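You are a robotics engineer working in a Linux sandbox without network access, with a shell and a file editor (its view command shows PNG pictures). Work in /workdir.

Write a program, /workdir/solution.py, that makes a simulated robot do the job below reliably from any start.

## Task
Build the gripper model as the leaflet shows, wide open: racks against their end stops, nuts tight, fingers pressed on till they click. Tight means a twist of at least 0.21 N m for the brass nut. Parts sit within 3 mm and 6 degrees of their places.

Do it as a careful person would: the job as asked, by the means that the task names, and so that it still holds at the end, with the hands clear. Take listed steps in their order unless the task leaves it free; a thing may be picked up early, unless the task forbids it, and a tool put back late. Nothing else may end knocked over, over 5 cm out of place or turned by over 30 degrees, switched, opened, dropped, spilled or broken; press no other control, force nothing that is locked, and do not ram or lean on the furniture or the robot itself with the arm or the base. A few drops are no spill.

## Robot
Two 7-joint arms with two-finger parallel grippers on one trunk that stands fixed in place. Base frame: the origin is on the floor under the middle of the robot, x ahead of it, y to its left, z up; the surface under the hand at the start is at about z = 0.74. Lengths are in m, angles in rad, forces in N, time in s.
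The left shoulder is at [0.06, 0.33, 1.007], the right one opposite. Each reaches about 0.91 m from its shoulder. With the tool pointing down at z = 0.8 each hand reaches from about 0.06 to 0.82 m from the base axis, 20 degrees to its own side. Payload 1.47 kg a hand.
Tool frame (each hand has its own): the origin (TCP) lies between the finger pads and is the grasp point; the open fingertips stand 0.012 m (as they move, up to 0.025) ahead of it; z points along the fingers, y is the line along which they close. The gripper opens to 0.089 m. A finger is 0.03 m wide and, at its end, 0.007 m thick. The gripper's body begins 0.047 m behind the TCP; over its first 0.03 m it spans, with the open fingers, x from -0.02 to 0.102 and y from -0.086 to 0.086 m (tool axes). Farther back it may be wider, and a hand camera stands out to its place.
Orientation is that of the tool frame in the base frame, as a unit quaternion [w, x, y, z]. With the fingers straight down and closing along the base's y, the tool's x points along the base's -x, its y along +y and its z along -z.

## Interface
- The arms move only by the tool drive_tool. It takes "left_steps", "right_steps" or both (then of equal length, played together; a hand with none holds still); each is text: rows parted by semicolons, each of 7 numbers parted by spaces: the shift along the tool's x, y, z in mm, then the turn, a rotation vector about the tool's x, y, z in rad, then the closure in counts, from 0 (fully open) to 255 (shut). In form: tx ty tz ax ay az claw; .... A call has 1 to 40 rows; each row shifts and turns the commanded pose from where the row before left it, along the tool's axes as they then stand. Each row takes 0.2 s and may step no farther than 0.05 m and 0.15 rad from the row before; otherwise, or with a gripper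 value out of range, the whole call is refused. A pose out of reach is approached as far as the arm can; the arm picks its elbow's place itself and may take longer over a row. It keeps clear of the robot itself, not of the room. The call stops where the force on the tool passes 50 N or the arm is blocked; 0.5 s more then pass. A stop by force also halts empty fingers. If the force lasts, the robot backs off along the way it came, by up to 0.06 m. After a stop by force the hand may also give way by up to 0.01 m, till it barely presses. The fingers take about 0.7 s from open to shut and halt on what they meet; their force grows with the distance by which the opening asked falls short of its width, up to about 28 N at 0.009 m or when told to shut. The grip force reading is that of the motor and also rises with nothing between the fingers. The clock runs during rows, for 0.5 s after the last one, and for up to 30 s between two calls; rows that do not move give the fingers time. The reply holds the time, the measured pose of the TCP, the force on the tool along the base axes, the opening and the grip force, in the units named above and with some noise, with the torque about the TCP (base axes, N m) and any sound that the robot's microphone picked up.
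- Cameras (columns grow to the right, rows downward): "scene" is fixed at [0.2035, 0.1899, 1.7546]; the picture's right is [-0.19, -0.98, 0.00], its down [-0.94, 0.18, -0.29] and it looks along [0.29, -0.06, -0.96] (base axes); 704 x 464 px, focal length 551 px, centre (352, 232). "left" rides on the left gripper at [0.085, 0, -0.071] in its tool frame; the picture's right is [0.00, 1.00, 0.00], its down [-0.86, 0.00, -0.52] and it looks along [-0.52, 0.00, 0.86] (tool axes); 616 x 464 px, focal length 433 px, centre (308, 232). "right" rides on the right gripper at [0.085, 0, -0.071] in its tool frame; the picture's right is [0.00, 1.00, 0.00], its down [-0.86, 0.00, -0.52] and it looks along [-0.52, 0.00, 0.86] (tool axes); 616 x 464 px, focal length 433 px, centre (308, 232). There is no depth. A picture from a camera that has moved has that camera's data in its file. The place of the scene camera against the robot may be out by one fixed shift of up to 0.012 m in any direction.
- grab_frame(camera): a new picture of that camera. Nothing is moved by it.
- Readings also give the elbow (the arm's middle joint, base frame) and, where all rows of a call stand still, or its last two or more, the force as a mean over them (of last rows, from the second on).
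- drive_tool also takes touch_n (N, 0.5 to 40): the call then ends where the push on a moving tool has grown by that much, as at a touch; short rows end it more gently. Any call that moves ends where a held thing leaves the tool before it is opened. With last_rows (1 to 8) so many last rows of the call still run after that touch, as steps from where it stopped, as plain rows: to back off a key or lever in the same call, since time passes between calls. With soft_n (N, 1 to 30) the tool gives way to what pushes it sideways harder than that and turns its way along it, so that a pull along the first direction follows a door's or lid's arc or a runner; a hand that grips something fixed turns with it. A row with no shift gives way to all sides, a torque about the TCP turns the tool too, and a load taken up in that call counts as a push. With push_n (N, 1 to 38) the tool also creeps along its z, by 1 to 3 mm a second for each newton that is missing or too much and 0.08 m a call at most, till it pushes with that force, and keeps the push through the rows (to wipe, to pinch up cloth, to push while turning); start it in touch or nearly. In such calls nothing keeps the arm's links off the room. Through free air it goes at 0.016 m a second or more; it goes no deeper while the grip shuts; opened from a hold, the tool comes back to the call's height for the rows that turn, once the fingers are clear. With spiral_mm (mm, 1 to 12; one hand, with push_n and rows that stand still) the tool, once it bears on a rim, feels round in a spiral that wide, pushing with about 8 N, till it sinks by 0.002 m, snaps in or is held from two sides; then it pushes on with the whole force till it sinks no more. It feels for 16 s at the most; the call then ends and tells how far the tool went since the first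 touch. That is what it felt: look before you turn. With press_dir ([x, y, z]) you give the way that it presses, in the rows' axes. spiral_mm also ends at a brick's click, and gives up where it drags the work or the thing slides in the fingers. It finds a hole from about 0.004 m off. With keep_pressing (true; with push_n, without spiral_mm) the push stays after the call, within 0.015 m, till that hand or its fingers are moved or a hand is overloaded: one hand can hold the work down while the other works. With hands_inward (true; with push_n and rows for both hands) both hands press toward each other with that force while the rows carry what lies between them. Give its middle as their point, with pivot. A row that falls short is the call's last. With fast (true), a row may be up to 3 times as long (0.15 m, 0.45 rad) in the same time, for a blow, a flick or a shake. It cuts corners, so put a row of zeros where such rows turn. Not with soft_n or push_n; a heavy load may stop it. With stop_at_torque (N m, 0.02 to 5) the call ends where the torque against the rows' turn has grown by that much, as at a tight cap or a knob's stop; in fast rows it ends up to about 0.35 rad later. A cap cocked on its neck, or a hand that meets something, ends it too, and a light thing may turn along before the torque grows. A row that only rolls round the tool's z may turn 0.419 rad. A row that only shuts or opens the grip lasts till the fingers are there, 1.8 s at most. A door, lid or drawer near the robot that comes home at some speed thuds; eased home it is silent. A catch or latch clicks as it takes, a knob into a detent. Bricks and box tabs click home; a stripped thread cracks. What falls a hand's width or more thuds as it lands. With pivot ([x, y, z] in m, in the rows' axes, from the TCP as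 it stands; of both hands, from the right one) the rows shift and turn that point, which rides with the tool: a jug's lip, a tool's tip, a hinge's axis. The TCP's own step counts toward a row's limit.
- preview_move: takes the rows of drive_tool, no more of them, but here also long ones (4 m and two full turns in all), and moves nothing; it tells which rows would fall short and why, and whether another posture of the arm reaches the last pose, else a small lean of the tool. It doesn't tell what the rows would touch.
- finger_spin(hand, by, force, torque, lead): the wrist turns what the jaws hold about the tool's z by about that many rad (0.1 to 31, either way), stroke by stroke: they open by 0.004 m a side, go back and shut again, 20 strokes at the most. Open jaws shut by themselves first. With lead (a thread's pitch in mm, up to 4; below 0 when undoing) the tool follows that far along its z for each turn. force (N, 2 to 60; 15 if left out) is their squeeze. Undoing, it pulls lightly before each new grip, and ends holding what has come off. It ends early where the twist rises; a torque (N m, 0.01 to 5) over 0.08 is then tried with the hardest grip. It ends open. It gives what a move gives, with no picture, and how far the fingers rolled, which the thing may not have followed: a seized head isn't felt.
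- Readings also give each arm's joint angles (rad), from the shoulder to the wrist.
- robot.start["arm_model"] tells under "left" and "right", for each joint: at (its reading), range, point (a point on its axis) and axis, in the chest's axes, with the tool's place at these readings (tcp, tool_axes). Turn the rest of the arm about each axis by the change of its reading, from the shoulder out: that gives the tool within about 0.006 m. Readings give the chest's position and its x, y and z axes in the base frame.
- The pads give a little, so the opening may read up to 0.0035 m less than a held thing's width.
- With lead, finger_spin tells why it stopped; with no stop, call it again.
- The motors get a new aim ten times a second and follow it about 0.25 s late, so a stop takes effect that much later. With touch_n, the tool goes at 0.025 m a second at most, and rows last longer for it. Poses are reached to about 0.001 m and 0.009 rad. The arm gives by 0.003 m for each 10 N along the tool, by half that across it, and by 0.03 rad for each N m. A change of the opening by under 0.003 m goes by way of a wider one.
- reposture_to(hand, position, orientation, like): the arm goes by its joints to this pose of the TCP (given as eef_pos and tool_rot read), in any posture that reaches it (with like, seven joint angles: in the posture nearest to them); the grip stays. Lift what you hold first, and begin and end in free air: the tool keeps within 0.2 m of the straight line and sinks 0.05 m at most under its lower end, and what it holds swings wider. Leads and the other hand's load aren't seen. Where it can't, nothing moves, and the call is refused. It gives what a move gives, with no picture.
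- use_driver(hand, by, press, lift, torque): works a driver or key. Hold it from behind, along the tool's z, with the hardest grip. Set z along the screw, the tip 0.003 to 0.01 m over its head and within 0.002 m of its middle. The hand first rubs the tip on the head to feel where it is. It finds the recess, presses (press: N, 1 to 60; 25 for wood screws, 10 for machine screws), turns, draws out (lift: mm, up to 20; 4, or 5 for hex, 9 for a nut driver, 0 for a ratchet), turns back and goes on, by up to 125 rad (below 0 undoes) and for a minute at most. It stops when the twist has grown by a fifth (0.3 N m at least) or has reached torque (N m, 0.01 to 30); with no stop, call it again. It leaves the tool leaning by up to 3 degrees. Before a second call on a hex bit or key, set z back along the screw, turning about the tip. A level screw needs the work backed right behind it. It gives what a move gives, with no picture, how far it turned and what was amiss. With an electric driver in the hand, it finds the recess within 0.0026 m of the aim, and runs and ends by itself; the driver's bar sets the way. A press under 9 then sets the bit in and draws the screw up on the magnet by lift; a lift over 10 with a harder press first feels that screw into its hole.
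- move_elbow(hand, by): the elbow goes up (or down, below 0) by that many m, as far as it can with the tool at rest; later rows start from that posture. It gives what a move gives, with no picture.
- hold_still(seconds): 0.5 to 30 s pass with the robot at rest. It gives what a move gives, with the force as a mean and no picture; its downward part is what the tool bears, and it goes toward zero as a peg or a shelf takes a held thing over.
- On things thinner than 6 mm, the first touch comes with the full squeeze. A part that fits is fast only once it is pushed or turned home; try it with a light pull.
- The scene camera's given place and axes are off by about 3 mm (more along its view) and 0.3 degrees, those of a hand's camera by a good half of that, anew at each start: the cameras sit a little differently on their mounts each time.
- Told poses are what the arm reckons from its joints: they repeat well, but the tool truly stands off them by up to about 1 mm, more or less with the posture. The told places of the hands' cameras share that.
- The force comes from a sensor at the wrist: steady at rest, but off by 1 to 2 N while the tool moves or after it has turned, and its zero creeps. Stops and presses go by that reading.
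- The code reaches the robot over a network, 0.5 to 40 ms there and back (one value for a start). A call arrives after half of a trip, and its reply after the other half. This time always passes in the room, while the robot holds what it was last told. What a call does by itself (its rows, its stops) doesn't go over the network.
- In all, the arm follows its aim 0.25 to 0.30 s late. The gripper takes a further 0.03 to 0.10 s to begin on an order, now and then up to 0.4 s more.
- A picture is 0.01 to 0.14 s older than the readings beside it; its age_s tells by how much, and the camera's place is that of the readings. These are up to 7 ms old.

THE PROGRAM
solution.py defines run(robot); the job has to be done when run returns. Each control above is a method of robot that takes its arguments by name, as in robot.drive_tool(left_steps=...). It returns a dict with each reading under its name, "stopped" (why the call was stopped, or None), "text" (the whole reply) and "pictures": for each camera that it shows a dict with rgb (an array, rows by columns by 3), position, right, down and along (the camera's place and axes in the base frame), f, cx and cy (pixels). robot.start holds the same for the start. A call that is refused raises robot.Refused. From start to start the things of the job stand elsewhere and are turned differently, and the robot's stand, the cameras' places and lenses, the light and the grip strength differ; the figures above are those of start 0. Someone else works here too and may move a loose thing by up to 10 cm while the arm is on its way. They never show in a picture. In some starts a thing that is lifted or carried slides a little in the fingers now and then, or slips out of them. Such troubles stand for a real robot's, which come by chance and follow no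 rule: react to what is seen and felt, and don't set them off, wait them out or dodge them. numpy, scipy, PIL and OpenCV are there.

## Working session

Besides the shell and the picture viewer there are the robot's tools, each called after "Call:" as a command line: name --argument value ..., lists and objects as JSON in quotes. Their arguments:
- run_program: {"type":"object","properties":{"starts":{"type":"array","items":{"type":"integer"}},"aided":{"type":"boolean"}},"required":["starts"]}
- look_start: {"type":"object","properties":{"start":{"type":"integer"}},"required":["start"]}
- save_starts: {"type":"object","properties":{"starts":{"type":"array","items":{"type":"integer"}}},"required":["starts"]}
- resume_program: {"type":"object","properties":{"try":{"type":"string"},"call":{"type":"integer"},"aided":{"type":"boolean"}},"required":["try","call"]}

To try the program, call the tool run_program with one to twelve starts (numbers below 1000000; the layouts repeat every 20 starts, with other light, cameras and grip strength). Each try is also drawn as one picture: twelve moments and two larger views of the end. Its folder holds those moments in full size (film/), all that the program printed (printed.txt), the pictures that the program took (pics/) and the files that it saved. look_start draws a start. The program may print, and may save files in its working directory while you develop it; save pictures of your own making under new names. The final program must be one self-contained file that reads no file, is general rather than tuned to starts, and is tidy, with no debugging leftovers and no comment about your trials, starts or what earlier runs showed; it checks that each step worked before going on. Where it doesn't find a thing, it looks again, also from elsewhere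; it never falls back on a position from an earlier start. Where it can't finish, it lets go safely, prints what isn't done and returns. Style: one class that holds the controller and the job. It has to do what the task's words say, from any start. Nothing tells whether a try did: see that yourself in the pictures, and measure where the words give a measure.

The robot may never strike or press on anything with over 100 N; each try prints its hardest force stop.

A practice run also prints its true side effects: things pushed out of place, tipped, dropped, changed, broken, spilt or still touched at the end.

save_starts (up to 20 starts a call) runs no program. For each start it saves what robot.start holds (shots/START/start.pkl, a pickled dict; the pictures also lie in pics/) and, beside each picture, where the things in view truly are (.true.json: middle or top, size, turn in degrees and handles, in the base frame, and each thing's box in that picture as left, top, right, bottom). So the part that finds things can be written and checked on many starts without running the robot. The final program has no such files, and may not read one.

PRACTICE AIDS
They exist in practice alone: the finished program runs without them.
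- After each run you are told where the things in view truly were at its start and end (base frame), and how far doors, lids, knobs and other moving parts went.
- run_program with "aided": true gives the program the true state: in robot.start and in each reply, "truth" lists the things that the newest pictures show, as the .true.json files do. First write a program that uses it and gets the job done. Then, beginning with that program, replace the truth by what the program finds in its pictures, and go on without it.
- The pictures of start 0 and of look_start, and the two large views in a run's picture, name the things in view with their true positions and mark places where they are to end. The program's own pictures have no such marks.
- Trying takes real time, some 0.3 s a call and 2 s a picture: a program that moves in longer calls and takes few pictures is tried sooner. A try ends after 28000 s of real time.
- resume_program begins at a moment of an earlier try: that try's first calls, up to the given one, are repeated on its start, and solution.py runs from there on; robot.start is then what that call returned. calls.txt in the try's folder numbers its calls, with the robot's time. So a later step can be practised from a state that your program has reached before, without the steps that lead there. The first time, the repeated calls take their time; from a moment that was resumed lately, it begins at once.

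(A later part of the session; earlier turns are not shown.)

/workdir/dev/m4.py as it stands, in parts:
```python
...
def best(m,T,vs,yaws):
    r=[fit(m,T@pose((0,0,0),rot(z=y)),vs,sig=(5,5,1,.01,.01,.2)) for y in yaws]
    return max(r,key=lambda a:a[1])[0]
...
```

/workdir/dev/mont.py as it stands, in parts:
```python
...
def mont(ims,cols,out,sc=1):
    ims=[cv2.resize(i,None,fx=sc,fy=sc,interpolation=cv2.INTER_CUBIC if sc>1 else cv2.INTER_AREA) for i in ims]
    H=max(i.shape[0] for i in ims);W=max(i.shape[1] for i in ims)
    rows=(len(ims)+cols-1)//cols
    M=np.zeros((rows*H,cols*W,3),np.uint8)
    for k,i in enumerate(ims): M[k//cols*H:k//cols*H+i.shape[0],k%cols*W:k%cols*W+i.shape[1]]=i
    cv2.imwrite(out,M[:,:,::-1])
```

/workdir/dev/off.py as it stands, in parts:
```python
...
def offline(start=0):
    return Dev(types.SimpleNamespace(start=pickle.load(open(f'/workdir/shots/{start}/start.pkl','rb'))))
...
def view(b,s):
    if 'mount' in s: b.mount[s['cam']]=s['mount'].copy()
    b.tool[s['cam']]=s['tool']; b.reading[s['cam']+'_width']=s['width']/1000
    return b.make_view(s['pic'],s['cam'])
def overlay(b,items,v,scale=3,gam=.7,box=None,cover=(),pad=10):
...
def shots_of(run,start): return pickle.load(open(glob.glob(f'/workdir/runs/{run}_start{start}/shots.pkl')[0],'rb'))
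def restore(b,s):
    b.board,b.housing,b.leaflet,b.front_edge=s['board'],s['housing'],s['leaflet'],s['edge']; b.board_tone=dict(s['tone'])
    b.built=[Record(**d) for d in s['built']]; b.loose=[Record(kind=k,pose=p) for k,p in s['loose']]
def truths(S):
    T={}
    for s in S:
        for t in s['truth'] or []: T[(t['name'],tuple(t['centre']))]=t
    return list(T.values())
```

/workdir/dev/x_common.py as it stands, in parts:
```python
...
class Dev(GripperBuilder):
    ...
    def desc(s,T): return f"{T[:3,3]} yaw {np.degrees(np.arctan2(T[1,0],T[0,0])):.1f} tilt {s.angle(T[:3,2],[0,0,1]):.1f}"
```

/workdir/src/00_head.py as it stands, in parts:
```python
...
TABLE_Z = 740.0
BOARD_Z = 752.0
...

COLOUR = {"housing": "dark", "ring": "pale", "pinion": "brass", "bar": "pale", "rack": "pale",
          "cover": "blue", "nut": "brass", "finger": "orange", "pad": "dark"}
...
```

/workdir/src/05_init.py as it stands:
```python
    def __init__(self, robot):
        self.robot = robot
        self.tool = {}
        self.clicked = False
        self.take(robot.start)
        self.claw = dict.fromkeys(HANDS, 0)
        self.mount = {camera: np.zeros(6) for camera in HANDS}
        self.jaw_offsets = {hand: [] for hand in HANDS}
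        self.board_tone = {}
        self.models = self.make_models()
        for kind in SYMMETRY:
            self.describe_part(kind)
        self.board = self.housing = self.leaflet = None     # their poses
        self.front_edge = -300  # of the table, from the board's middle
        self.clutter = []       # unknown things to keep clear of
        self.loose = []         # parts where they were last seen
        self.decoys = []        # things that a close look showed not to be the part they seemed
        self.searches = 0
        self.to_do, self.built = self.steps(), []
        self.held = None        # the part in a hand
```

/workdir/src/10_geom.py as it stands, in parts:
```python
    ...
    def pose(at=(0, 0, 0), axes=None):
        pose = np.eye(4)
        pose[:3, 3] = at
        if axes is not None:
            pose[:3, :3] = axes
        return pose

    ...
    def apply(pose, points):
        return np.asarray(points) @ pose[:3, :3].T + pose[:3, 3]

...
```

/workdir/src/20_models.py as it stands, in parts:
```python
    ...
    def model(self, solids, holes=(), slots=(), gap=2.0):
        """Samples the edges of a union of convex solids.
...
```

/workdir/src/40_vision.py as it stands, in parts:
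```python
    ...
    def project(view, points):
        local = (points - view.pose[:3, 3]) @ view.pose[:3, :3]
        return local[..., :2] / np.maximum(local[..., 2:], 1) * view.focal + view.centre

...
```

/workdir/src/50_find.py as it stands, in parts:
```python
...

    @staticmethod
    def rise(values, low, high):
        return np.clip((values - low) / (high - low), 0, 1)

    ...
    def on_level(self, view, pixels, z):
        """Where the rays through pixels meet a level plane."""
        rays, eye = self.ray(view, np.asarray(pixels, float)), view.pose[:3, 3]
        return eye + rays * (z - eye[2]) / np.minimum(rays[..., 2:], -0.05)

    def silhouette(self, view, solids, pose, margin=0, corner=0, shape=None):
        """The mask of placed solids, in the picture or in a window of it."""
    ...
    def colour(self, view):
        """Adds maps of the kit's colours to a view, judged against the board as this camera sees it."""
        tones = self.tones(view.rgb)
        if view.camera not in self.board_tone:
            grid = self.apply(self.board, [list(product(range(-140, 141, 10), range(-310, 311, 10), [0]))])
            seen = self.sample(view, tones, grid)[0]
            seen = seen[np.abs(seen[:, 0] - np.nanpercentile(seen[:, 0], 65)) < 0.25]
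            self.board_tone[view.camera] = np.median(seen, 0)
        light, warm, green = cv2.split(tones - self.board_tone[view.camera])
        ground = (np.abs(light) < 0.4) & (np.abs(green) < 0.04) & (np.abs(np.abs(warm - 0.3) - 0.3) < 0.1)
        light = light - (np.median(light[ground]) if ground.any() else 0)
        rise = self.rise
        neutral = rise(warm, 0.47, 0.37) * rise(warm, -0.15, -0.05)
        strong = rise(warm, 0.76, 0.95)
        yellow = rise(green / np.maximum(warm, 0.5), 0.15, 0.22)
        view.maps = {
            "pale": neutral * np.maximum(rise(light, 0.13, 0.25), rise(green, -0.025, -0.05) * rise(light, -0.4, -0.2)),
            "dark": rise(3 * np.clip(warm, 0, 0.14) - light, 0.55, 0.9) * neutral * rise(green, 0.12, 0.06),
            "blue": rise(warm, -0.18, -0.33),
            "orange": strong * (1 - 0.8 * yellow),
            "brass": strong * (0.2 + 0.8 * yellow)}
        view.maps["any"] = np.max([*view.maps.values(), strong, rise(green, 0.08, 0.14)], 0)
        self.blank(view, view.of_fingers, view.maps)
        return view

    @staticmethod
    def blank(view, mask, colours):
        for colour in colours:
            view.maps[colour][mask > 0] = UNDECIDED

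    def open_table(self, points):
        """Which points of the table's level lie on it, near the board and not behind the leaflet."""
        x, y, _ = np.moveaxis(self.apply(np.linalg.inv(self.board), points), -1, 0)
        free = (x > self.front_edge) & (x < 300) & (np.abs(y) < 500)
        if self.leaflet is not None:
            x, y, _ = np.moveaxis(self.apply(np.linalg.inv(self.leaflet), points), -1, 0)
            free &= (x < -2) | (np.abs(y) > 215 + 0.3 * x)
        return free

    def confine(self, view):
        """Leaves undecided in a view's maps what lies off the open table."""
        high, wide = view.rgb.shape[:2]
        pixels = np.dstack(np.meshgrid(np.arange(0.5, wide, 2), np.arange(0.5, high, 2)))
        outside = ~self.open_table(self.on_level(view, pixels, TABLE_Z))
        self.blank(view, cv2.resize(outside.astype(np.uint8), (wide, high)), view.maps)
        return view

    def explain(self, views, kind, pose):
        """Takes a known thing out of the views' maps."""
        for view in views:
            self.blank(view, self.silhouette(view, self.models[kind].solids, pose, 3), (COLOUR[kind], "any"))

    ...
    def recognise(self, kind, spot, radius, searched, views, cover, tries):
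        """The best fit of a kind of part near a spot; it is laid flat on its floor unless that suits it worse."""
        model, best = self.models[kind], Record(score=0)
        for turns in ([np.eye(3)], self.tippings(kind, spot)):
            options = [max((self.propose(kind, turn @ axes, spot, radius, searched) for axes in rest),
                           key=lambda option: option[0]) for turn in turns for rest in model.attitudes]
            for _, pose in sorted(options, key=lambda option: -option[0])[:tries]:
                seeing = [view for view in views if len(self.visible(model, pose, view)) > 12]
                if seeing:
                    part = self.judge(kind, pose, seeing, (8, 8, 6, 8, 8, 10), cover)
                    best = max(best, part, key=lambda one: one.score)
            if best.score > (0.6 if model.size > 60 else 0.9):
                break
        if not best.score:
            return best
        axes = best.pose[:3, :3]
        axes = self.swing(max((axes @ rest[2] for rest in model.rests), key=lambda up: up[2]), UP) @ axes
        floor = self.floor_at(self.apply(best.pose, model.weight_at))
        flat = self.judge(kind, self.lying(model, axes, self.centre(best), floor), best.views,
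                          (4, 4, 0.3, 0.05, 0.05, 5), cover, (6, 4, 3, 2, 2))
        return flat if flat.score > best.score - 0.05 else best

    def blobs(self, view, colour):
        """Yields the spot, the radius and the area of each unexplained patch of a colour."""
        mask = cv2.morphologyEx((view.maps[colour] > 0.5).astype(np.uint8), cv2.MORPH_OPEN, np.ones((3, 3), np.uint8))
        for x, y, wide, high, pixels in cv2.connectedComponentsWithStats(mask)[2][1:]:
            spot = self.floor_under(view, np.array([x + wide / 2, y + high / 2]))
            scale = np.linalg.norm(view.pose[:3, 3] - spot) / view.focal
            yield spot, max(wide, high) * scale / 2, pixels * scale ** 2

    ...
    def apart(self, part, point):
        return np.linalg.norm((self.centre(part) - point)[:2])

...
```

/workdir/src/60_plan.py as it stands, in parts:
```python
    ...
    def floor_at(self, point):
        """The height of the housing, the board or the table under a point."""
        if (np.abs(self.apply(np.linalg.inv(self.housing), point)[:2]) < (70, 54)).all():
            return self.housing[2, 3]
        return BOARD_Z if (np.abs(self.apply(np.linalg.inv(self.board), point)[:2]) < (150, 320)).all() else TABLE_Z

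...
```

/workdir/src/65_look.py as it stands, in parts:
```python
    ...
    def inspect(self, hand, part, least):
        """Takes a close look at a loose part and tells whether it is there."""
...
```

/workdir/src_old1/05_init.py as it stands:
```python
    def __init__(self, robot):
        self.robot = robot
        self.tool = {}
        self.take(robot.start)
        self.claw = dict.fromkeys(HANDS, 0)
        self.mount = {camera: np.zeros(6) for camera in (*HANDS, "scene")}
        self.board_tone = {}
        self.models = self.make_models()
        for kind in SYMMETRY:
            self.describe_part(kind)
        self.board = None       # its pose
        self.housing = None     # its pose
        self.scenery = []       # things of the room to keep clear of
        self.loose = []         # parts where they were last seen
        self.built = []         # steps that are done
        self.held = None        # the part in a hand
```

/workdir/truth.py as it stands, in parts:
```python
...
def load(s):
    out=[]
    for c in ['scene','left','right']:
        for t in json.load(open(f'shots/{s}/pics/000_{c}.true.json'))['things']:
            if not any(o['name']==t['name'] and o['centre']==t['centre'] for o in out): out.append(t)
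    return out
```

```bash
cd /workdir && cat dev/build.py dev/off.py dev/e1.py dev/c3.py dev/d1.py dev/x_common.py dev/x_data.py dev/mont.py dev/show.py
```

```text
import sys,glob
src=''.join(open(f).read() for f in sorted(glob.glob('/workdir/src/[0-9]*.py')))
for f in sys.argv[1:]: src+='\n'+open(f).read()
open('/workdir/solution.py','w').write(src)
compile(src,'solution.py','exec')
import os
os.environ['OMP_NUM_THREADS']=os.environ['OPENBLAS_NUM_THREADS']='1'
# offline access to the class
import sys,glob,pickle,types,numpy as np,cv2
sys.path.insert(0,'/workdir/dev'); sys.path.insert(0,'/workdir')
from mont import mont
src=''.join(open(f).read() for f in sorted(glob.glob('/workdir/src/[0-8]*.py')))+open('/workdir/dev/x_common.py').read()
exec(compile(src,'built','exec'))
def offline(start=0):
    return Dev(types.SimpleNamespace(start=pickle.load(open(f'/workdir/shots/{start}/start.pkl','rb'))))
def shots(run): return pickle.load(open(glob.glob(f'/workdir/runs/{run}*/shots.pkl')[0],'rb'))
def view(b,s):
    if 'mount' in s: b.mount[s['cam']]=s['mount'].copy()
    b.tool[s['cam']]=s['tool']; b.reading[s['cam']+'_width']=s['width']/1000
    return b.make_view(s['pic'],s['cam'])
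def overlay(b,items,v,scale=3,gam=.7,box=None,cover=(),pad=10):
    U=[]
    for m,T in items:
        i=b.visible(m,T,v,cover); U.append(b.project(v,b.apply(T,m.points[i])))
    uv=np.vstack(U)
    if not len(uv): return v.rgb[::4,::4]
    lo=np.maximum(uv.min(0)-pad,0).astype(int); hi=np.minimum(uv.max(0)+pad,v.rgb.shape[1::-1]).astype(int)
    if box: lo,hi=np.array(box[:2]),np.array(box[2:])
    im=(255*(v.rgb[lo[1]:hi[1],lo[0]:hi[0]]/255.)**gam).astype(np.uint8)
    im=cv2.resize(im,None,fx=scale,fy=scale,interpolation=cv2.INTER_CUBIC)
    for k,u in enumerate(U):
        for p in (u-lo+.5)*scale-.5: cv2.circle(im,tuple(int(x) for x in np.round(p*16)),14,[(255,0,0),(0,255,0),(0,255,255),(255,0,255)][k%4],-1,cv2.LINE_AA,4)
    return im
def dims(b,make,d,T,views,rounds=4,cover=()):
    d=dict(d)
    for r in range(rounds):
        T,sc=b.fit(make(d),T,views,cover=cover,reaches=(8,6,4,3,2,2) if r==0 else (3,2,2))
        for k in d:
            xs=np.arange(-4,5)*(0.4 if r<2 else 0.15); ys=[]
            for x in xs:
                m=make({**d,k:d[k]+x}); ys.append(b.fit(m,T,views,cover=cover,reaches=(2,2))[1])
            ys=np.array(ys); w=np.exp((ys-ys.max())/0.004); d[k]=round(d[k]+(w*xs).sum()/w.sum(),2)
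    return d,T,sc
def survey(start):
    f=sorted(glob.glob(f'/workdir/runs/00[789]_start{start}/shots.pkl'))[-1]; return pickle.load(open(f,'rb'))
cv2.setNumThreads(1)
def shots_of(run,start): return pickle.load(open(glob.glob(f'/workdir/runs/{run}_start{start}/shots.pkl')[0],'rb'))
def restore(b,s):
    b.board,b.housing,b.leaflet,b.front_edge=s['board'],s['housing'],s['leaflet'],s['edge']; b.board_tone=dict(s['tone'])
    b.built=[Record(**d) for d in s['built']]; b.loose=[Record(kind=k,pose=p) for k,p in s['loose']]
def truths(S):
    T={}
    for s in S:
        for t in s['truth'] or []: T[(t['name'],tuple(t['centre']))]=t
    return list(T.values())
from off import *
import time
b=offline()
def err(p,T):
    ts=[t for t in T if NAMES.get(t['name'])==p.kind]
    d,t=min([(np.linalg.norm(np.array(t['centre'])*1000-b.centre(p)),t) for t in ts],key=lambda x:x[0])
    return d,t,f"{p.kind} {p.score:.2f} err {np.array(t['centre'])*1000-b.centre(p) if d<5 else round(d)} tilt {b.lean(b.models[p.kind],p.pose):.0f}/{t['tilt']}"
def V_(s,mount):
    s=dict(s,mount=mount[s['cam']].copy()); return view(b,s)
mode=sys.argv[1]
for rs in sys.argv[2:]:
    run,st=rs.split(':'); S=shots_of(run,st); T=truths(S); mount,H=pickle.load(open(f'/tmp/cal{st}.pkl','rb')) if run=='015' else ({h:[s for s in S if s['cam']==h][-1]['mount'] for h in HANDS},S[20]['housing'])
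    restore(b,S[20]); b.housing=H; b.built=[]; b.clutter=[]
    if 's' in mode:
        t0=time.time(); V=[b.confine(b.colour(V_(s,mount))) for s in S[:10]]; b.take_stock(V)
        print(st,f'{time.time()-t0:.0f}s',[err(p,T)[2] for p in b.loose if err(p,T)[0]>4 or p.score<.62 or abs(b.lean(b.models[p.kind],p.pose)-err(p,T)[1]['tilt']%180)>8],flush=True)
    if 'i' in mode:
        i=20
        while i<len(S)-1:
            kind=S[i]['tag'].split()[-1]; restore(b,S[i]); b.housing=H
            views=[b.colour(V_(s,mount)) for s in S[i:i+2]]; i+=2; more=[]
            while i<len(S) and kind=='pad' and 'pad' in S[i]['tag'] and S[i]['cam']==S[i-1]['cam'] and np.linalg.norm((S[i]['tool']@np.r_[CAMERA_AT+190*CAMERA_LOOKS,1]-S[i-1]['tool']@np.r_[CAMERA_AT+190*CAMERA_LOOKS,1]))<75: more.append(V_(S[i],mount)); i+=1
            aim=b.on_level(views[0],views[0].centre,757); part=min([p for p in b.loose if p.kind==kind],key=lambda p:b.apart(p,aim))
            b.close_views=lambda *a:views; b.look_from=lambda *a:more.pop(0) if more else None; b.say=lambda *a:print('     ',*a) if a[0]=='slot' else None
            t0=time.time(); b.inspect(views[0].camera,part,0.01); print('  ',st,err(part,T)[2],f'{time.time()-t0:.1f}s',flush=True)
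from off import *
b=offline(); ims=[]
for st in (58,41,44,59,40):
    S=shots_of('015',st); C=S[10:20]; restore(b,C[0]); V=[view(b,s) for s in C]
    for h in HANDS[::-1]: b.calibrate(h,[v for v in V if v.camera==h])
    pickle.dump((b.mount,b.housing),open(f'/tmp/cal{st}.pkl','wb'))
    for i,s in enumerate(S):
        if 'pad' in s['tag'] and st in(58,41,40,44) and s['cam']=='left' and len(ims)<32 and 'pad' not in S[i-2]['tag']:
            restore(b,s); v=b.colour(view(b,s)); ims.append((255*(v.rgb[152:312,228:388]/255.)**.7).astype(np.uint8)); ims.append(np.dstack([v.maps['dark'][152:312,228:388]*255]*3).astype(np.uint8))
            t=b.tones(v.rgb)-b.board_tone[v.camera]; print(st,i,t[228:236,304:312].mean((0,1)),t[180:190,250:260].mean((0,1)))
mont(ims,8,'/workdir/v/a.png',1.2)
from off import *
import time
b=offline(); print({k:[len(g) for g in b.models[k].attitudes] for k in SYMMETRY})
for st in map(int,sys.argv[1:]):
    D=survey(st); T={n:[t for t in D['things'] if n in t['name']] for n in ('board','housing','leaflet')}
    b.board_tone={}; b.loose=[]; b.leaflet=None; t0=time.time()
    V=[view(b,s) for s in D['shots']]
    b.board=b.find_board([v for v,s in zip(V,D['shots']) if s['tag']=='first'])
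    for v in V: b.colour(v)
    b.find_surroundings(V)
    for v in V: b.confine(v)
    b.housing=b.find_housing(V); b.explain(V,'housing',b.housing)
    print('   true',[(n,np.round(t[0]['centre'],3),t[0]['yaw']) for n,t in T.items() if t]); t1=time.time()
    left=b.spot_parts(V,[s.kind for s in b.steps()]); msg=[]
    b.clutter=b.find_clutter(V)
    for p in b.loose:
        ts=[t for t in D['things'] if NAMES.get(t['name'])==p.kind]
        d,t=min([(np.linalg.norm(np.array(t['centre'])*1000-b.centre(p)),t) for t in ts],key=lambda x:x[0]) if ts else (99,{'tilt':0})
        ln=b.lean(b.models[p.kind],p.pose)
        if d>6 or p.score<.6 or abs(ln-t['tilt']%180)>8: msg.append(f"{p.kind} {p.score:.2f} err {d:.0f} tilt {ln:.0f}/{t['tilt']}")
    print(st,f'{t1-t0:.0f}+{time.time()-t1:.0f}s','missing',left,msg,'clutter',len(b.clutter),flush=True)
import pickle
np.set_printoptions(precision=2,suppress=True,linewidth=170)
NAMES={'gripper housing':'housing','thrust ring':'ring','pinion':'pinion','guide bar':'bar','gear rack':'rack','cover plate':'cover','brass nut':'nut','gripper finger':'finger','finger pad':'pad'}
class Dev(GripperBuilder):
    def __init__(s,robot):
        s.shots=[]; s.truths={}; super().__init__(robot); s.note(robot.start)
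    def note(s,o):
        for t in o.get('truth') or []: s.truths[(t['name'],tuple(t['centre']))]=t
        s.last_truth=o.get('truth') or []
    def look(s,hand,tag=None):
        import sys
        o=s.robot.grab_frame(camera=hand); s.note(o)
        s.shots.append(dict(tag=tag or [n for n in [f.name for f in __import__('traceback').extract_stack()][-2::-1] if n not in('look_at','look_from','close_views','look_past')][0]+' '+getattr(s,'what',''),cam=hand,pic=o['pictures'][hand],tool=s.tool.get(hand),width=s.width(hand) if hand in HANDS else 0,mount=s.mount[hand].copy(),truth=o.get('truth'),time=s.reading['time_s'],
            housing=s.housing,board=s.board,built=[dict(kind=t.kind,seat=t.seat) for t in s.built],loose=[(p.kind,p.pose) for p in s.loose],held=s.held and (s.held.part.kind,s.held.pose),leaflet=s.leaflet,edge=s.front_edge,tone=dict(s.board_tone)))
        return s.make_view(o['pictures'][hand],hand)
    def true_pose(s,t):
        k=NAMES[t['name']]; c=np.array(t['centre'])*1000
        R=s.rot(z=t['yaw']+(90 if k=='cover' else 0))
        return s.pose(c-R@s.models[k].middle,R)
    def save(s): pickle.dump(s.shots,open('shots.pkl','wb'))
    def say(s,*a): print(f"[{s.reading['time_s']:.0f}]",*a)
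    def desc(s,T): return f"{T[:3,3]} yaw {np.degrees(np.arctan2(T[1,0],T[0,0])):.1f} tilt {s.angle(T[:3,2],[0,0,1]):.1f}"
def run(robot):
    b=Dev(robot)
    try:
        b.set_up()
        for part in sorted(b.loose,key=lambda p:-b.centre(p)[1]):
            if part.kind=='cover': continue
            b.what=part.kind
            hand='left' if b.centre(part)[1]>b.board[1,3]/2 else 'right'
            try: b.inspect(hand,part,0.4)
            except RuntimeError as e: b.say('TROUBLE',e)
    finally: b.save()
import sys,pickle,cv2,numpy as np
def mont(ims,cols,out,sc=1):
    ims=[cv2.resize(i,None,fx=sc,fy=sc,interpolation=cv2.INTER_CUBIC if sc>1 else cv2.INTER_AREA) for i in ims]
    H=max(i.shape[0] for i in ims);W=max(i.shape[1] for i in ims)
    rows=(len(ims)+cols-1)//cols
    M=np.zeros((rows*H,cols*W,3),np.uint8)
    for k,i in enumerate(ims): M[k//cols*H:k//cols*H+i.shape[0],k%cols*W:k%cols*W+i.shape[1]]=i
    cv2.imwrite(out,M[:,:,::-1])
import sys,pickle
sys.path.insert(0,'/workdir/dev')
from mont import mont
import numpy as np
def show(run,sel,cols=4,crop=None,sc=1,out='/workdir/v/a.png',gam=1):
    S=pickle.load(open(f'/workdir/runs/{run}/shots.pkl','rb'))
    ims=[s['pic']['rgb'] for i,s in enumerate(S) if (sel in s['tag'] if isinstance(sel,str) else i in sel)]
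    if crop: ims=[i[crop[1]:crop[3],crop[0]:crop[2]] for i in ims]
    ims=[(255*(i/255.)**gam).astype(np.uint8) for i in ims]
    mont(ims,cols,out,sc); return [(i,s['tag']) for i,s in enumerate(S)]
```

```bash
cd /workdir/dev && ls /tmp/cal*.pkl && (timeout 550 python3 e1.py i 015:41 015:40 2>&1 | tail -50)
```

```text
/tmp/cal40.pkl
/tmp/cal41.pkl
/tmp/cal44.pkl
/tmp/cal58.pkl
/tmp/cal59.pkl
   41 finger 0.81 err [-0.94  0.39 -0.33] tilt 90/90 0.8s
   41 nut 0.64 err [ 0.    0.67 -0.14] tilt 90/90 0.4s
   41 rack 0.62 err [-0.59  0.17  0.02] tilt 0/0 1.5s
   41 ring 0.64 err [-0.07  0.16 -0.33] tilt 0/0 0.1s
   41 bar 0.68 err [ 1.1  -2.05  0.62] tilt 15/0 0.5s
      slot [0.8  0.8  0.99 0.8 ] 2
   41 pad 0.73 err [ 0.18 -0.03  0.03] tilt 0/0 0.2s
   41 bar 0.41 err 284 tilt 65/0 2.0s
   41 nut 0.80 err [-0.03 -0.3  -0.54] tilt 0/0 0.1s
   41 rack 0.64 err [-0.36  0.09  0.07] tilt 0/0 1.5s
   41 finger 0.81 err [-0.24 -0.22  0.48] tilt 0/0 0.7s
   41 pinion 0.73 err [ 0.05 -0.34 -0.25] tilt 25/25 0.5s
      slot [0.8  0.8  0.96 1.  ] 4
   40 pad 0.66 err [ 0.43  0.47 -0.02] tilt 90/90 0.7s
   40 finger 0.80 err [ 0.68  0.14 -1.07] tilt 0/0 0.9s
   40 nut 0.78 err [ 0.18  0.23 -1.03] tilt 0/0 0.5s
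   40 rack 0.65 err [ 0.24  0.75 -0.4 ] tilt 0/0 1.5s
   40 bar 0.66 err [-0.32  0.27 -0.28] tilt 90/90 0.5s
   40 ring 0.57 err [ 0.11 -0.1  -0.52] tilt 0/0 0.3s
   40 bar 0.82 err [-0.89  0.23  0.55] tilt 0/0 0.6s
   40 rack 0.61 err [-0.59  0.73  0.92] tilt 0/0 1.5s
      slot [1.04 1.   1.04 0.8 ] 4
   40 pad 0.67 err [-0.91  0.1   0.71] tilt 0/0 0.7s
   40 nut 0.79 err [-0.67  0.29  0.42] tilt 0/0 0.4s
   40 pinion 0.74 err [-0.84  0.57  1.07] tilt 0/0 0.4s
   40 finger 0.75 err [-0.34  1.08  0.95] tilt 0/0 2.6s
```

```bash
cd /workdir/dev && cat > e2.py <<'E'
from off import *
b=offline()
S=shots_of('015',41); T=truths(S); mount,H=pickle.load(open('/tmp/cal41.pkl','rb'))
print([(i,s['tag'],s['cam']) for i,s in enumerate(S)][20:])
i=[k for k,s in enumerate(S) if s['tag'].endswith('bar')][0]
restore(b,S[i]); b.housing=H; b.clutter=[]
V=[b.colour(view(b,dict(s,mount=mount[s['cam']].copy()))) for s in S[i:i+2]]
aim=b.on_level(V[0],V[0].centre,757); part=min([p for p in b.loose if p.kind=='bar'],key=lambda p:b.apart(p,aim))
print(b.desc(part.pose),[ (t['centre'],t['yaw'],t['tilt']) for t in T if t['name']=='guide bar'],b.desc(b.board))
oj=b.judge
def j(*a,**k):
    r=oj(*a,**k); print(b.desc(a[1]),'->',b.desc(r.pose),round(r.score,2)); return r
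b.judge=j
b.close_views=lambda *a:V; b.inspect('left',part,.01)
mont([overlay(b,[(b.models['bar'],part.pose)],v,2) for v in V],2,'/workdir/v/a.png')
E
python3 e2.py
```

```text
[(20, '<genexpr><look finger', 'left'), (21, '<genexpr><look finger', 'left'), (22, '<genexpr><look nut', 'left'), (23, '<genexpr><look nut', 'left'), (24, '<genexpr><look rack', 'left'), (25, '<genexpr><look rack', 'left'), (26, '<genexpr><look ring', 'left'), (27, '<genexpr><look ring', 'left'), (28, '<genexpr><look bar', 'left'), (29, '<genexpr><look bar', 'left'), (30, '<genexpr><look pad', 'left'), (31, '<genexpr><look pad', 'left'), (32, '<genexpr><look bar', 'left'), (33, '<genexpr><look bar', 'left'), (34, '<genexpr><look nut', 'right'), (35, '<genexpr><look nut', 'right'), (36, '<genexpr><look rack', 'right'), (37, '<genexpr><look rack', 'right'), (38, '<genexpr><look finger', 'right'), (39, '<genexpr><look finger', 'right'), (40, '<genexpr><look pinion', 'right'), (41, '<genexpr><look pinion', 'right')]
[463.18 200.07 753.04] yaw 22.7 tilt 0.0 [([0.463, 0.2, 0.76], 22.0, 0), ([0.271, -0.323, 0.76], 88.0, 12)] [400.15   0.45 751.98] yaw 0.1 tilt 0.0
[458.93 208.42 761.83] yaw 24.0 tilt 90.0 -> [458.88 209.44 759.  ] yaw 22.2 tilt 94.2 0.64
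[461.9  201.77 751.72] yaw 24.0 tilt 0.0 -> [461.16 203.94 751.59] yaw 22.1 tilt 14.7 0.68
[458.54 203.34 764.23] yaw 174.3 tilt 180.0 -> [458.05 203.81 763.08] yaw 174.9 tilt 178.5 0.06
[472.42 185.37 805.21] yaw -150.0 tilt 90.0 -> [472.5  185.22 806.99] yaw -2.1 tilt 90.3 0.11
[461.9  202.05 752.  ] yaw 22.2 tilt 0.0 -> [462.72 200.06 752.16] yaw 22.7 tilt 0.0 0.57
[0] inspect left bar 0.68 [461.16 203.94 751.59] yaw 22.1 tilt 14.7
```

View /workdir/v/a.png

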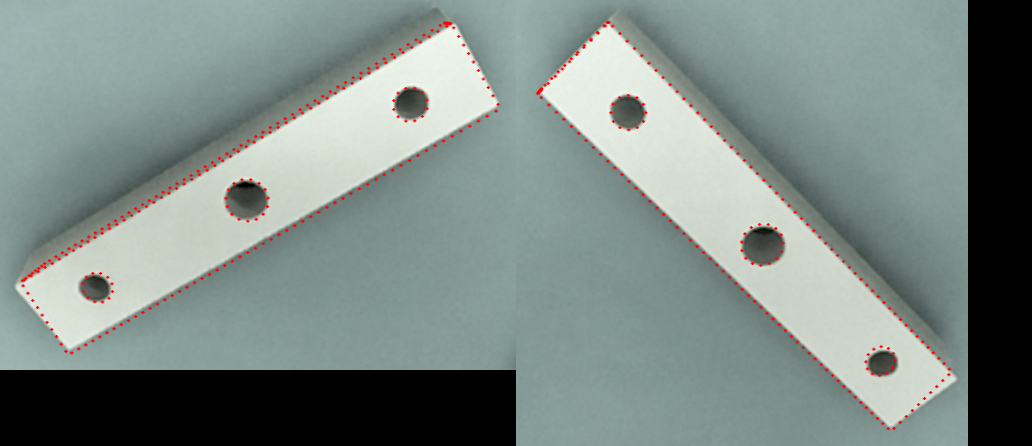

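```bash
cd /workdir/dev && cat > e3.py <<'E'
from off import *
b=offline()
S=shots_of('015',44); T=truths(S); mount,H=pickle.load(open('/tmp/cal44.pkl','rb'))
restore(b,S[20]); b.housing=H; b.clutter=[]; b.built=[]
t=[t for t in T if t['name']=='thrust ring'][0]; print(t,b.desc(b.board)); c=np.array(t['centre'])*1000
V=[b.confine(b.colour(view(b,dict(s,mount=mount[s['cam']].copy())))) for s in S[:10]]
ims=[]
for v in V:
    x,y=b.project(v,c).astype(int)
    if 40<x<576 and 40<y<424:
        ims+=[v.rgb[y-40:y+40,x-40:x+40],np.dstack([v.maps['pale'][y-40:y+40,x-40:x+40]*255]*3).astype(np.uint8)]
        print([(s.round(),round(r),round(a)) for s,r,a in b.blobs(v,'pale') if np.linalg.norm(s[:2]-c[:2])<40])
mont(ims,4,'/workdir/v/a.png',3)
E
python3 e3.py
```

```text
{'name': 'thrust ring', 'centre': [0.294, 0.028, 0.751], 'size': [0.022, 0.022, 0.008], 'yaw': -79.0, 'tilt': 50, 'foot_top_z': [0.738, 0.764]} [450.13  50.64 751.98] yaw 0.2 tilt 0.0
[(array([315.,   8., 752.]), 23, 700)]
[]
[(array([315.,  52., 752.]), 63, 1646)]
[(array([314.,  48., 752.]), 64, 1866)]
```

View /workdir/v/a.png

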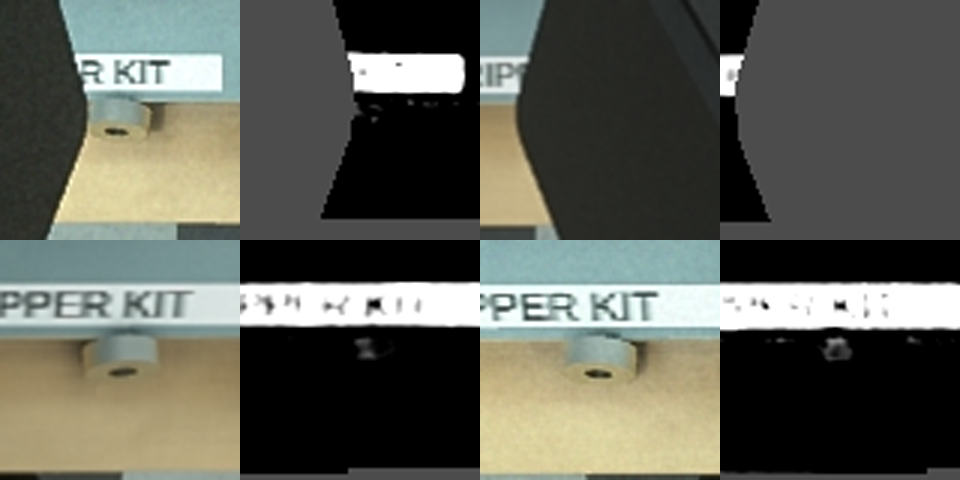

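```bash
cd /workdir && python3 - <<'E'
import re
p='src/50_find.py'; s=open(p).read()
old=s[s.index('        view.maps = {\n'):s.index('            "dark": rise(')]
new='''        beside = self.on_table(view) & ~self.silhouette(view, self.models["board"].solids, self.board, 2).astype(bool)
        tinted = np.maximum(rise(green, -0.025, -0.05), beside * rise(green, 0.08, 0.05))
        view.maps = {
            "pale": neutral * np.maximum(rise(light, 0.13, 0.25), tinted * rise(light, -0.4, -0.2)),
'''
s=s.replace(old,new)
old=s[s.index('    def open_table(self, points):'):s.index('    def explain(')]
new='''    def on_table(self, view):
        """Which pixels of a view show the table, near the board and not behind the leaflet."""
        high, wide = view.rgb.shape[:2]
        points = self.on_level(view, np.dstack(np.meshgrid(np.arange(0.5, wide, 2), np.arange(0.5, high, 2))), TABLE_Z)
        x, y, _ = np.moveaxis(self.apply(np.linalg.inv(self.board), points), -1, 0)
        free = (x > self.front_edge) & (x < 300) & (np.abs(y) < 500)
        if self.leaflet is not None:
            x, y, _ = np.moveaxis(self.apply(np.linalg.inv(self.leaflet), points), -1, 0)
            free &= (x < -2) | (np.abs(y) > 215 + 0.3 * x)
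        return cv2.resize(free.astype(np.uint8), (wide, high)) > 0

    def confine(self, view):
        """Colours a view and leaves undecided what lies off the open table."""
        self.blank(self.colour(view), ~self.on_table(view), view.maps)
        return view

'''
s=s.replace(old,new)
s=s.replace('''        return flat if flat.score > best.score - 0.05 else best
''','''        outline = self.apply(best.pose, model.middle + 1.15 * (model.corners - model.middle))
        propped = len({self.floor_at(corner) for corner in outline}) > 1
        return flat if flat.score > best.score - (0.05 if propped else 0.2) else best
''')
open(p,'w').write(s)
p='src/05_init.py'; s=open(p).read()
s=s.replace("self.front_edge = -300 ","self.front_edge = -160 ")
open(p,'w').write(s)
E
cd dev && python3 e3.py; grep -n "confine\|colour(" ../src/*.py
```

```text
{'name': 'thrust ring', 'centre': [0.294, 0.028, 0.751], 'size': [0.022, 0.022, 0.008], 'yaw': -79.0, 'tilt': 50, 'foot_top_z': [0.738, 0.764]} [450.13  50.64 751.98] yaw 0.2 tilt 0.0
[(array([315.,   8., 752.]), 23, 700), (array([293.,  27., 740.]), 6, 55)]
[]
[(array([315.,  52., 752.]), 63, 1646), (array([294.,  25., 740.]), 9, 72)]
[(array([314.,  48., 752.]), 64, 1866), (array([294.,  30., 740.]), 11, 92)]
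../src/50_find.py:40:    def colour(self, view):
../src/50_find.py:83:    def confine(self, view):
../src/50_find.py:85:        self.blank(self.colour(view), ~self.on_table(view), view.maps)
../src/65_look.py:45:        return [self.colour(view) for view in views if view]
../src/65_look.py:55:            views = [self.colour(view) for view in views if view] + self.survey(shift)
../src/65_look.py:57:            self.housing = self.find_housing([self.confine(view) for view in views])
../src/65_look.py:84:        views = [self.confine(view) for view in self.survey(SURVEY_SHIFTS[self.searches % len(SURVEY_SHIFTS)])]
../src/65_look.py:99:        views = [self.colour(view) for view in self.close_views(hand, middle, cover)]
```

View /workdir/v/a.png

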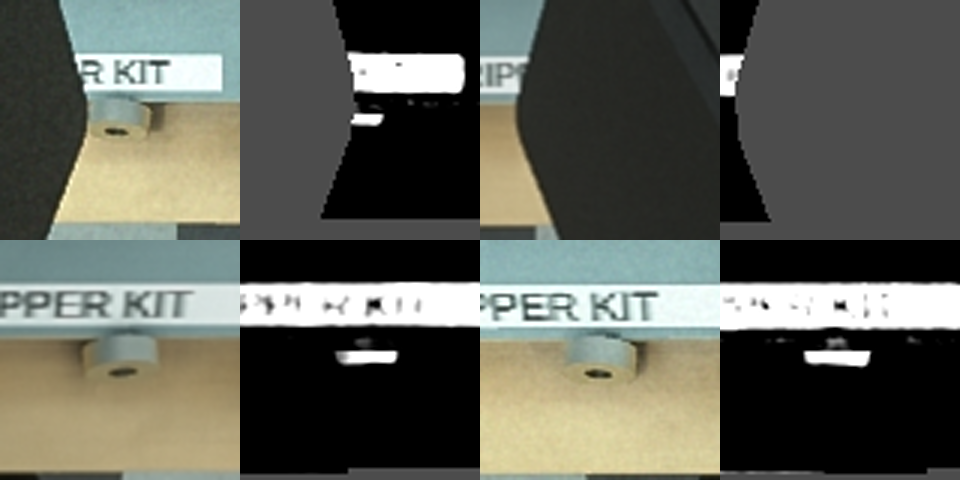

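```bash
cd /workdir && python3 - <<'E'
p='src/50_find.py'; s=open(p).read()
s=s.replace('''        self.blank(view, view.of_fingers, view.maps)
        return view
''','''        view.maps["mirror"] = np.maximum(view.maps["pale"], self.round_bores(view))
        self.blank(view, view.of_fingers, view.maps)
        return view

    def round_bores(self, view):
        """Marks the face round each dark spot that may be a ring's bore, as such a face can mirror any colour."""
        mask = np.zeros(view.rgb.shape[:2], np.uint8)
        _, labels, stats, middles = cv2.connectedComponentsWithStats((view.maps["dark"] > 0.4).astype(np.uint8))
        scales = np.linalg.norm(self.on_level(view, middles, BOARD_Z) - view.pose[:3, 3], axis=1) / view.focal
        for label in np.nonzero(np.abs(stats[:, 4] * scales ** 2 - 45) < 35)[0]:
            pixels = np.argwhere(labels == label)[:, ::-1] - middles[label]
            cv2.fillConvexPoly(mask, cv2.convexHull(np.int32(middles[label] + 2.8 * pixels + 0.5)), 1)
        return mask
''')
s=s.replace('''(COLOUR[kind], "any"))''','''(COLOUR[kind], "mirror", "any"))''')
open(p,'w').write(s)
p='src/00_head.py'; s=open(p).read()
s=s.replace('"ring": "pale"','"ring": "mirror"')
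open(p,'w').write(s)
E
cd dev && sed -i "s/'pale'/'mirror'/g" e3.py && python3 e3.py; timeout 300 python3 e1.py s 015:44 & timeout 300 python3 /workdir/dev/e1.py s 015:41; wait
```

```text
{'name': 'thrust ring', 'centre': [0.294, 0.028, 0.751], 'size': [0.022, 0.022, 0.008], 'yaw': -79.0, 'tilt': 50, 'foot_top_z': [0.738, 0.764]} [450.13  50.64 751.98] yaw 0.2 tilt 0.0
[(array([315.,   8., 752.]), 23, 700), (array([303.,  20., 752.]), 5, 36), (array([293.,  27., 740.]), 6, 55)]
[]
[(array([307.,  51., 752.]), 63, 1885)]
[(array([314.,  48., 752.]), 64, 1866), (array([294.,  30., 740.]), 11, 92)]
[0] stock [('cover', 0.85), ('bar', 0.82), ('pinion', 0.78), ('bar', 0.78), ('rack', 0.75), ('finger', 0.72), ('nut', 0.72), ('pad', 0.71), ('nut', 0.71), ('rack', 0.7), ('finger', 0.7), ('pad', 0.6), ('ring', 0.51)] missing []
44 38s ['pinion 0.78 err 8 tilt 176/0', 'pad 0.60 err [-0.93 -0.67 -0.22] tilt 0/0', 'ring 0.51 err 34 tilt 90/50']
[0] stock [('cover', 0.8), ('ring', 0.78), ('pinion', 0.78), ('finger', 0.77), ('bar', 0.75), ('rack', 0.73), ('finger', 0.7), ('nut', 0.69), ('pad', 0.68), ('rack', 0.67), ('pad', 0.67), ('bar', 0.62), ('nut', 0.58)] missing []
41 49s ['pad 0.68 err [-0.64 -0.47 -0.07] tilt 180/0', 'pad 0.67 err [-0.07 -0.13 -0.06] tilt 180/0', 'bar 0.62 err 12 tilt 0/12', 'nut 0.58 err [-0.37  0.43  0.05] tilt 90/90']
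```

View /workdir/v/a.png

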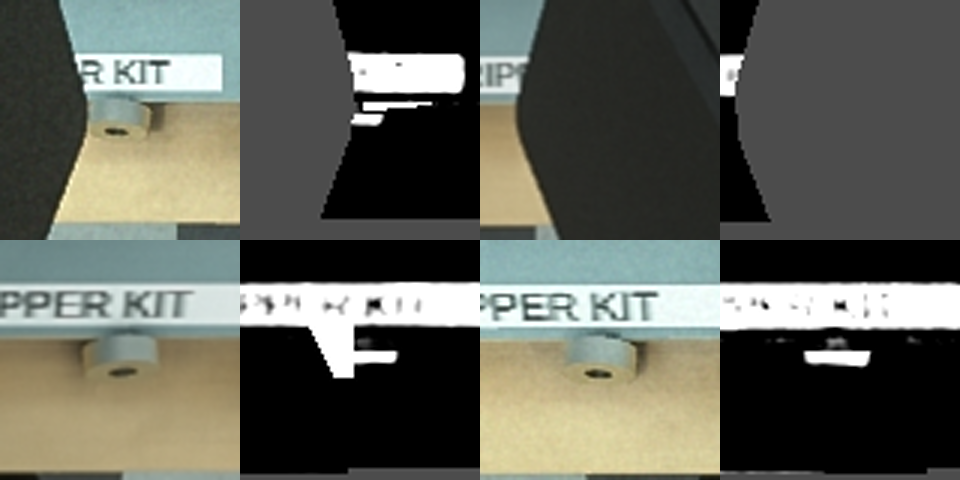

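```bash
cd /workdir && python3 - <<'E'
p='src/50_find.py'; s=open(p).read()
old=s[s.index('    def round_bores('):s.index('    @staticmethod\n    def blank(')]
new='''    def round_bores(self, view, light):
        """Marks the face round each dark spot that may be a ring's bore, as such a face can mirror any colour."""
        bore = 9 * view.focal / np.linalg.norm(self.on_level(view, view.centre, BOARD_Z) - view.pose[:3, 3])
        sunk = cv2.morphologyEx(light, cv2.MORPH_BLACKHAT, np.ones((int(1.3 * bore) | 1,) * 2, np.uint8))
        _, labels, stats, middles = cv2.connectedComponentsWithStats((sunk > 0.4).astype(np.uint8))
        mask = np.zeros(light.shape, np.uint8)
        for label in np.nonzero((stats[:, 4] > 0.15 * bore ** 2) & (stats[:, 2:4].max(1) < 1.4 * bore))[0]:
            pixels = np.argwhere(labels == label)[:, ::-1] - middles[label]
            face = np.int32(middles[label] + 1.3 * bore / np.linalg.norm(pixels, axis=1).max() * pixels + 0.5)
            cv2.fillConvexPoly(mask, cv2.convexHull(face), 1)
        return mask

'''
s=s.replace(old,new).replace("self.round_bores(view))","self.round_bores(view, light))")
open(p,'w').write(s)
E
cd dev && python3 e3.py; timeout 300 python3 e1.py s 015:44 & (timeout 300 python3 d1.py 28); wait
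```

```text
{'name': 'thrust ring', 'centre': [0.294, 0.028, 0.751], 'size': [0.022, 0.022, 0.008], 'yaw': -79.0, 'tilt': 50, 'foot_top_z': [0.738, 0.764]} [450.13  50.64 751.98] yaw 0.2 tilt 0.0
[(array([305.,   8., 752.]), 23, 1098)]
[]
[(array([306.,  51., 752.]), 64, 2255)]
[(array([305.,  49., 752.]), 64, 2324)]
[0] stock [('cover', 0.85), ('bar', 0.82), ('pinion', 0.78), ('bar', 0.78), ('rack', 0.75), ('finger', 0.72), ('nut', 0.72), ('pad', 0.71), ('nut', 0.71), ('rack', 0.7), ('finger', 0.7), ('pad', 0.6), ('ring', 0.49)] missing []
44 39s ['pinion 0.78 err 8 tilt 176/0', 'pad 0.60 err [-0.93 -0.67 -0.22] tilt 0/0', 'ring 0.49 err 34 tilt 90/50']
{'ring': [24, 2], 'pinion': [2, 2], 'bar': [22, 22, 22, 1], 'rack': [45, 45, 45, 45, 45], 'cover': [22, 22, 22, 1], 'nut': [24, 2, 2], 'finger': [24, 24, 24, 24, 24, 24], 'pad': [24, 24, 12, 12]}
[0] board [501.32 148.24 752.  ] yaw -0.1 tilt 0.0 0.82 0.38
[0] edge -198 leaflet [708. 236. 740.] yaw 2.0 tilt 0.0 0.83
[0] housing [474.79 150.96 798.  ] yaw 90.1 tilt 0.0 0.82 0.41
   true [('board', array([0.5 , 0.15, 0.75]), -90.0), ('housing', array([0.47, 0.15, 0.79]), -90.0), ('leaflet', array([0.81, 0.24, 0.87]), -87.0)]
28 2+38s missing [] ['bar 0.76 err 5 tilt 21/0', 'ring 0.63 err 543 tilt 64/49', 'nut 0.58 err 3 tilt 12/0'] clutter 7
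```

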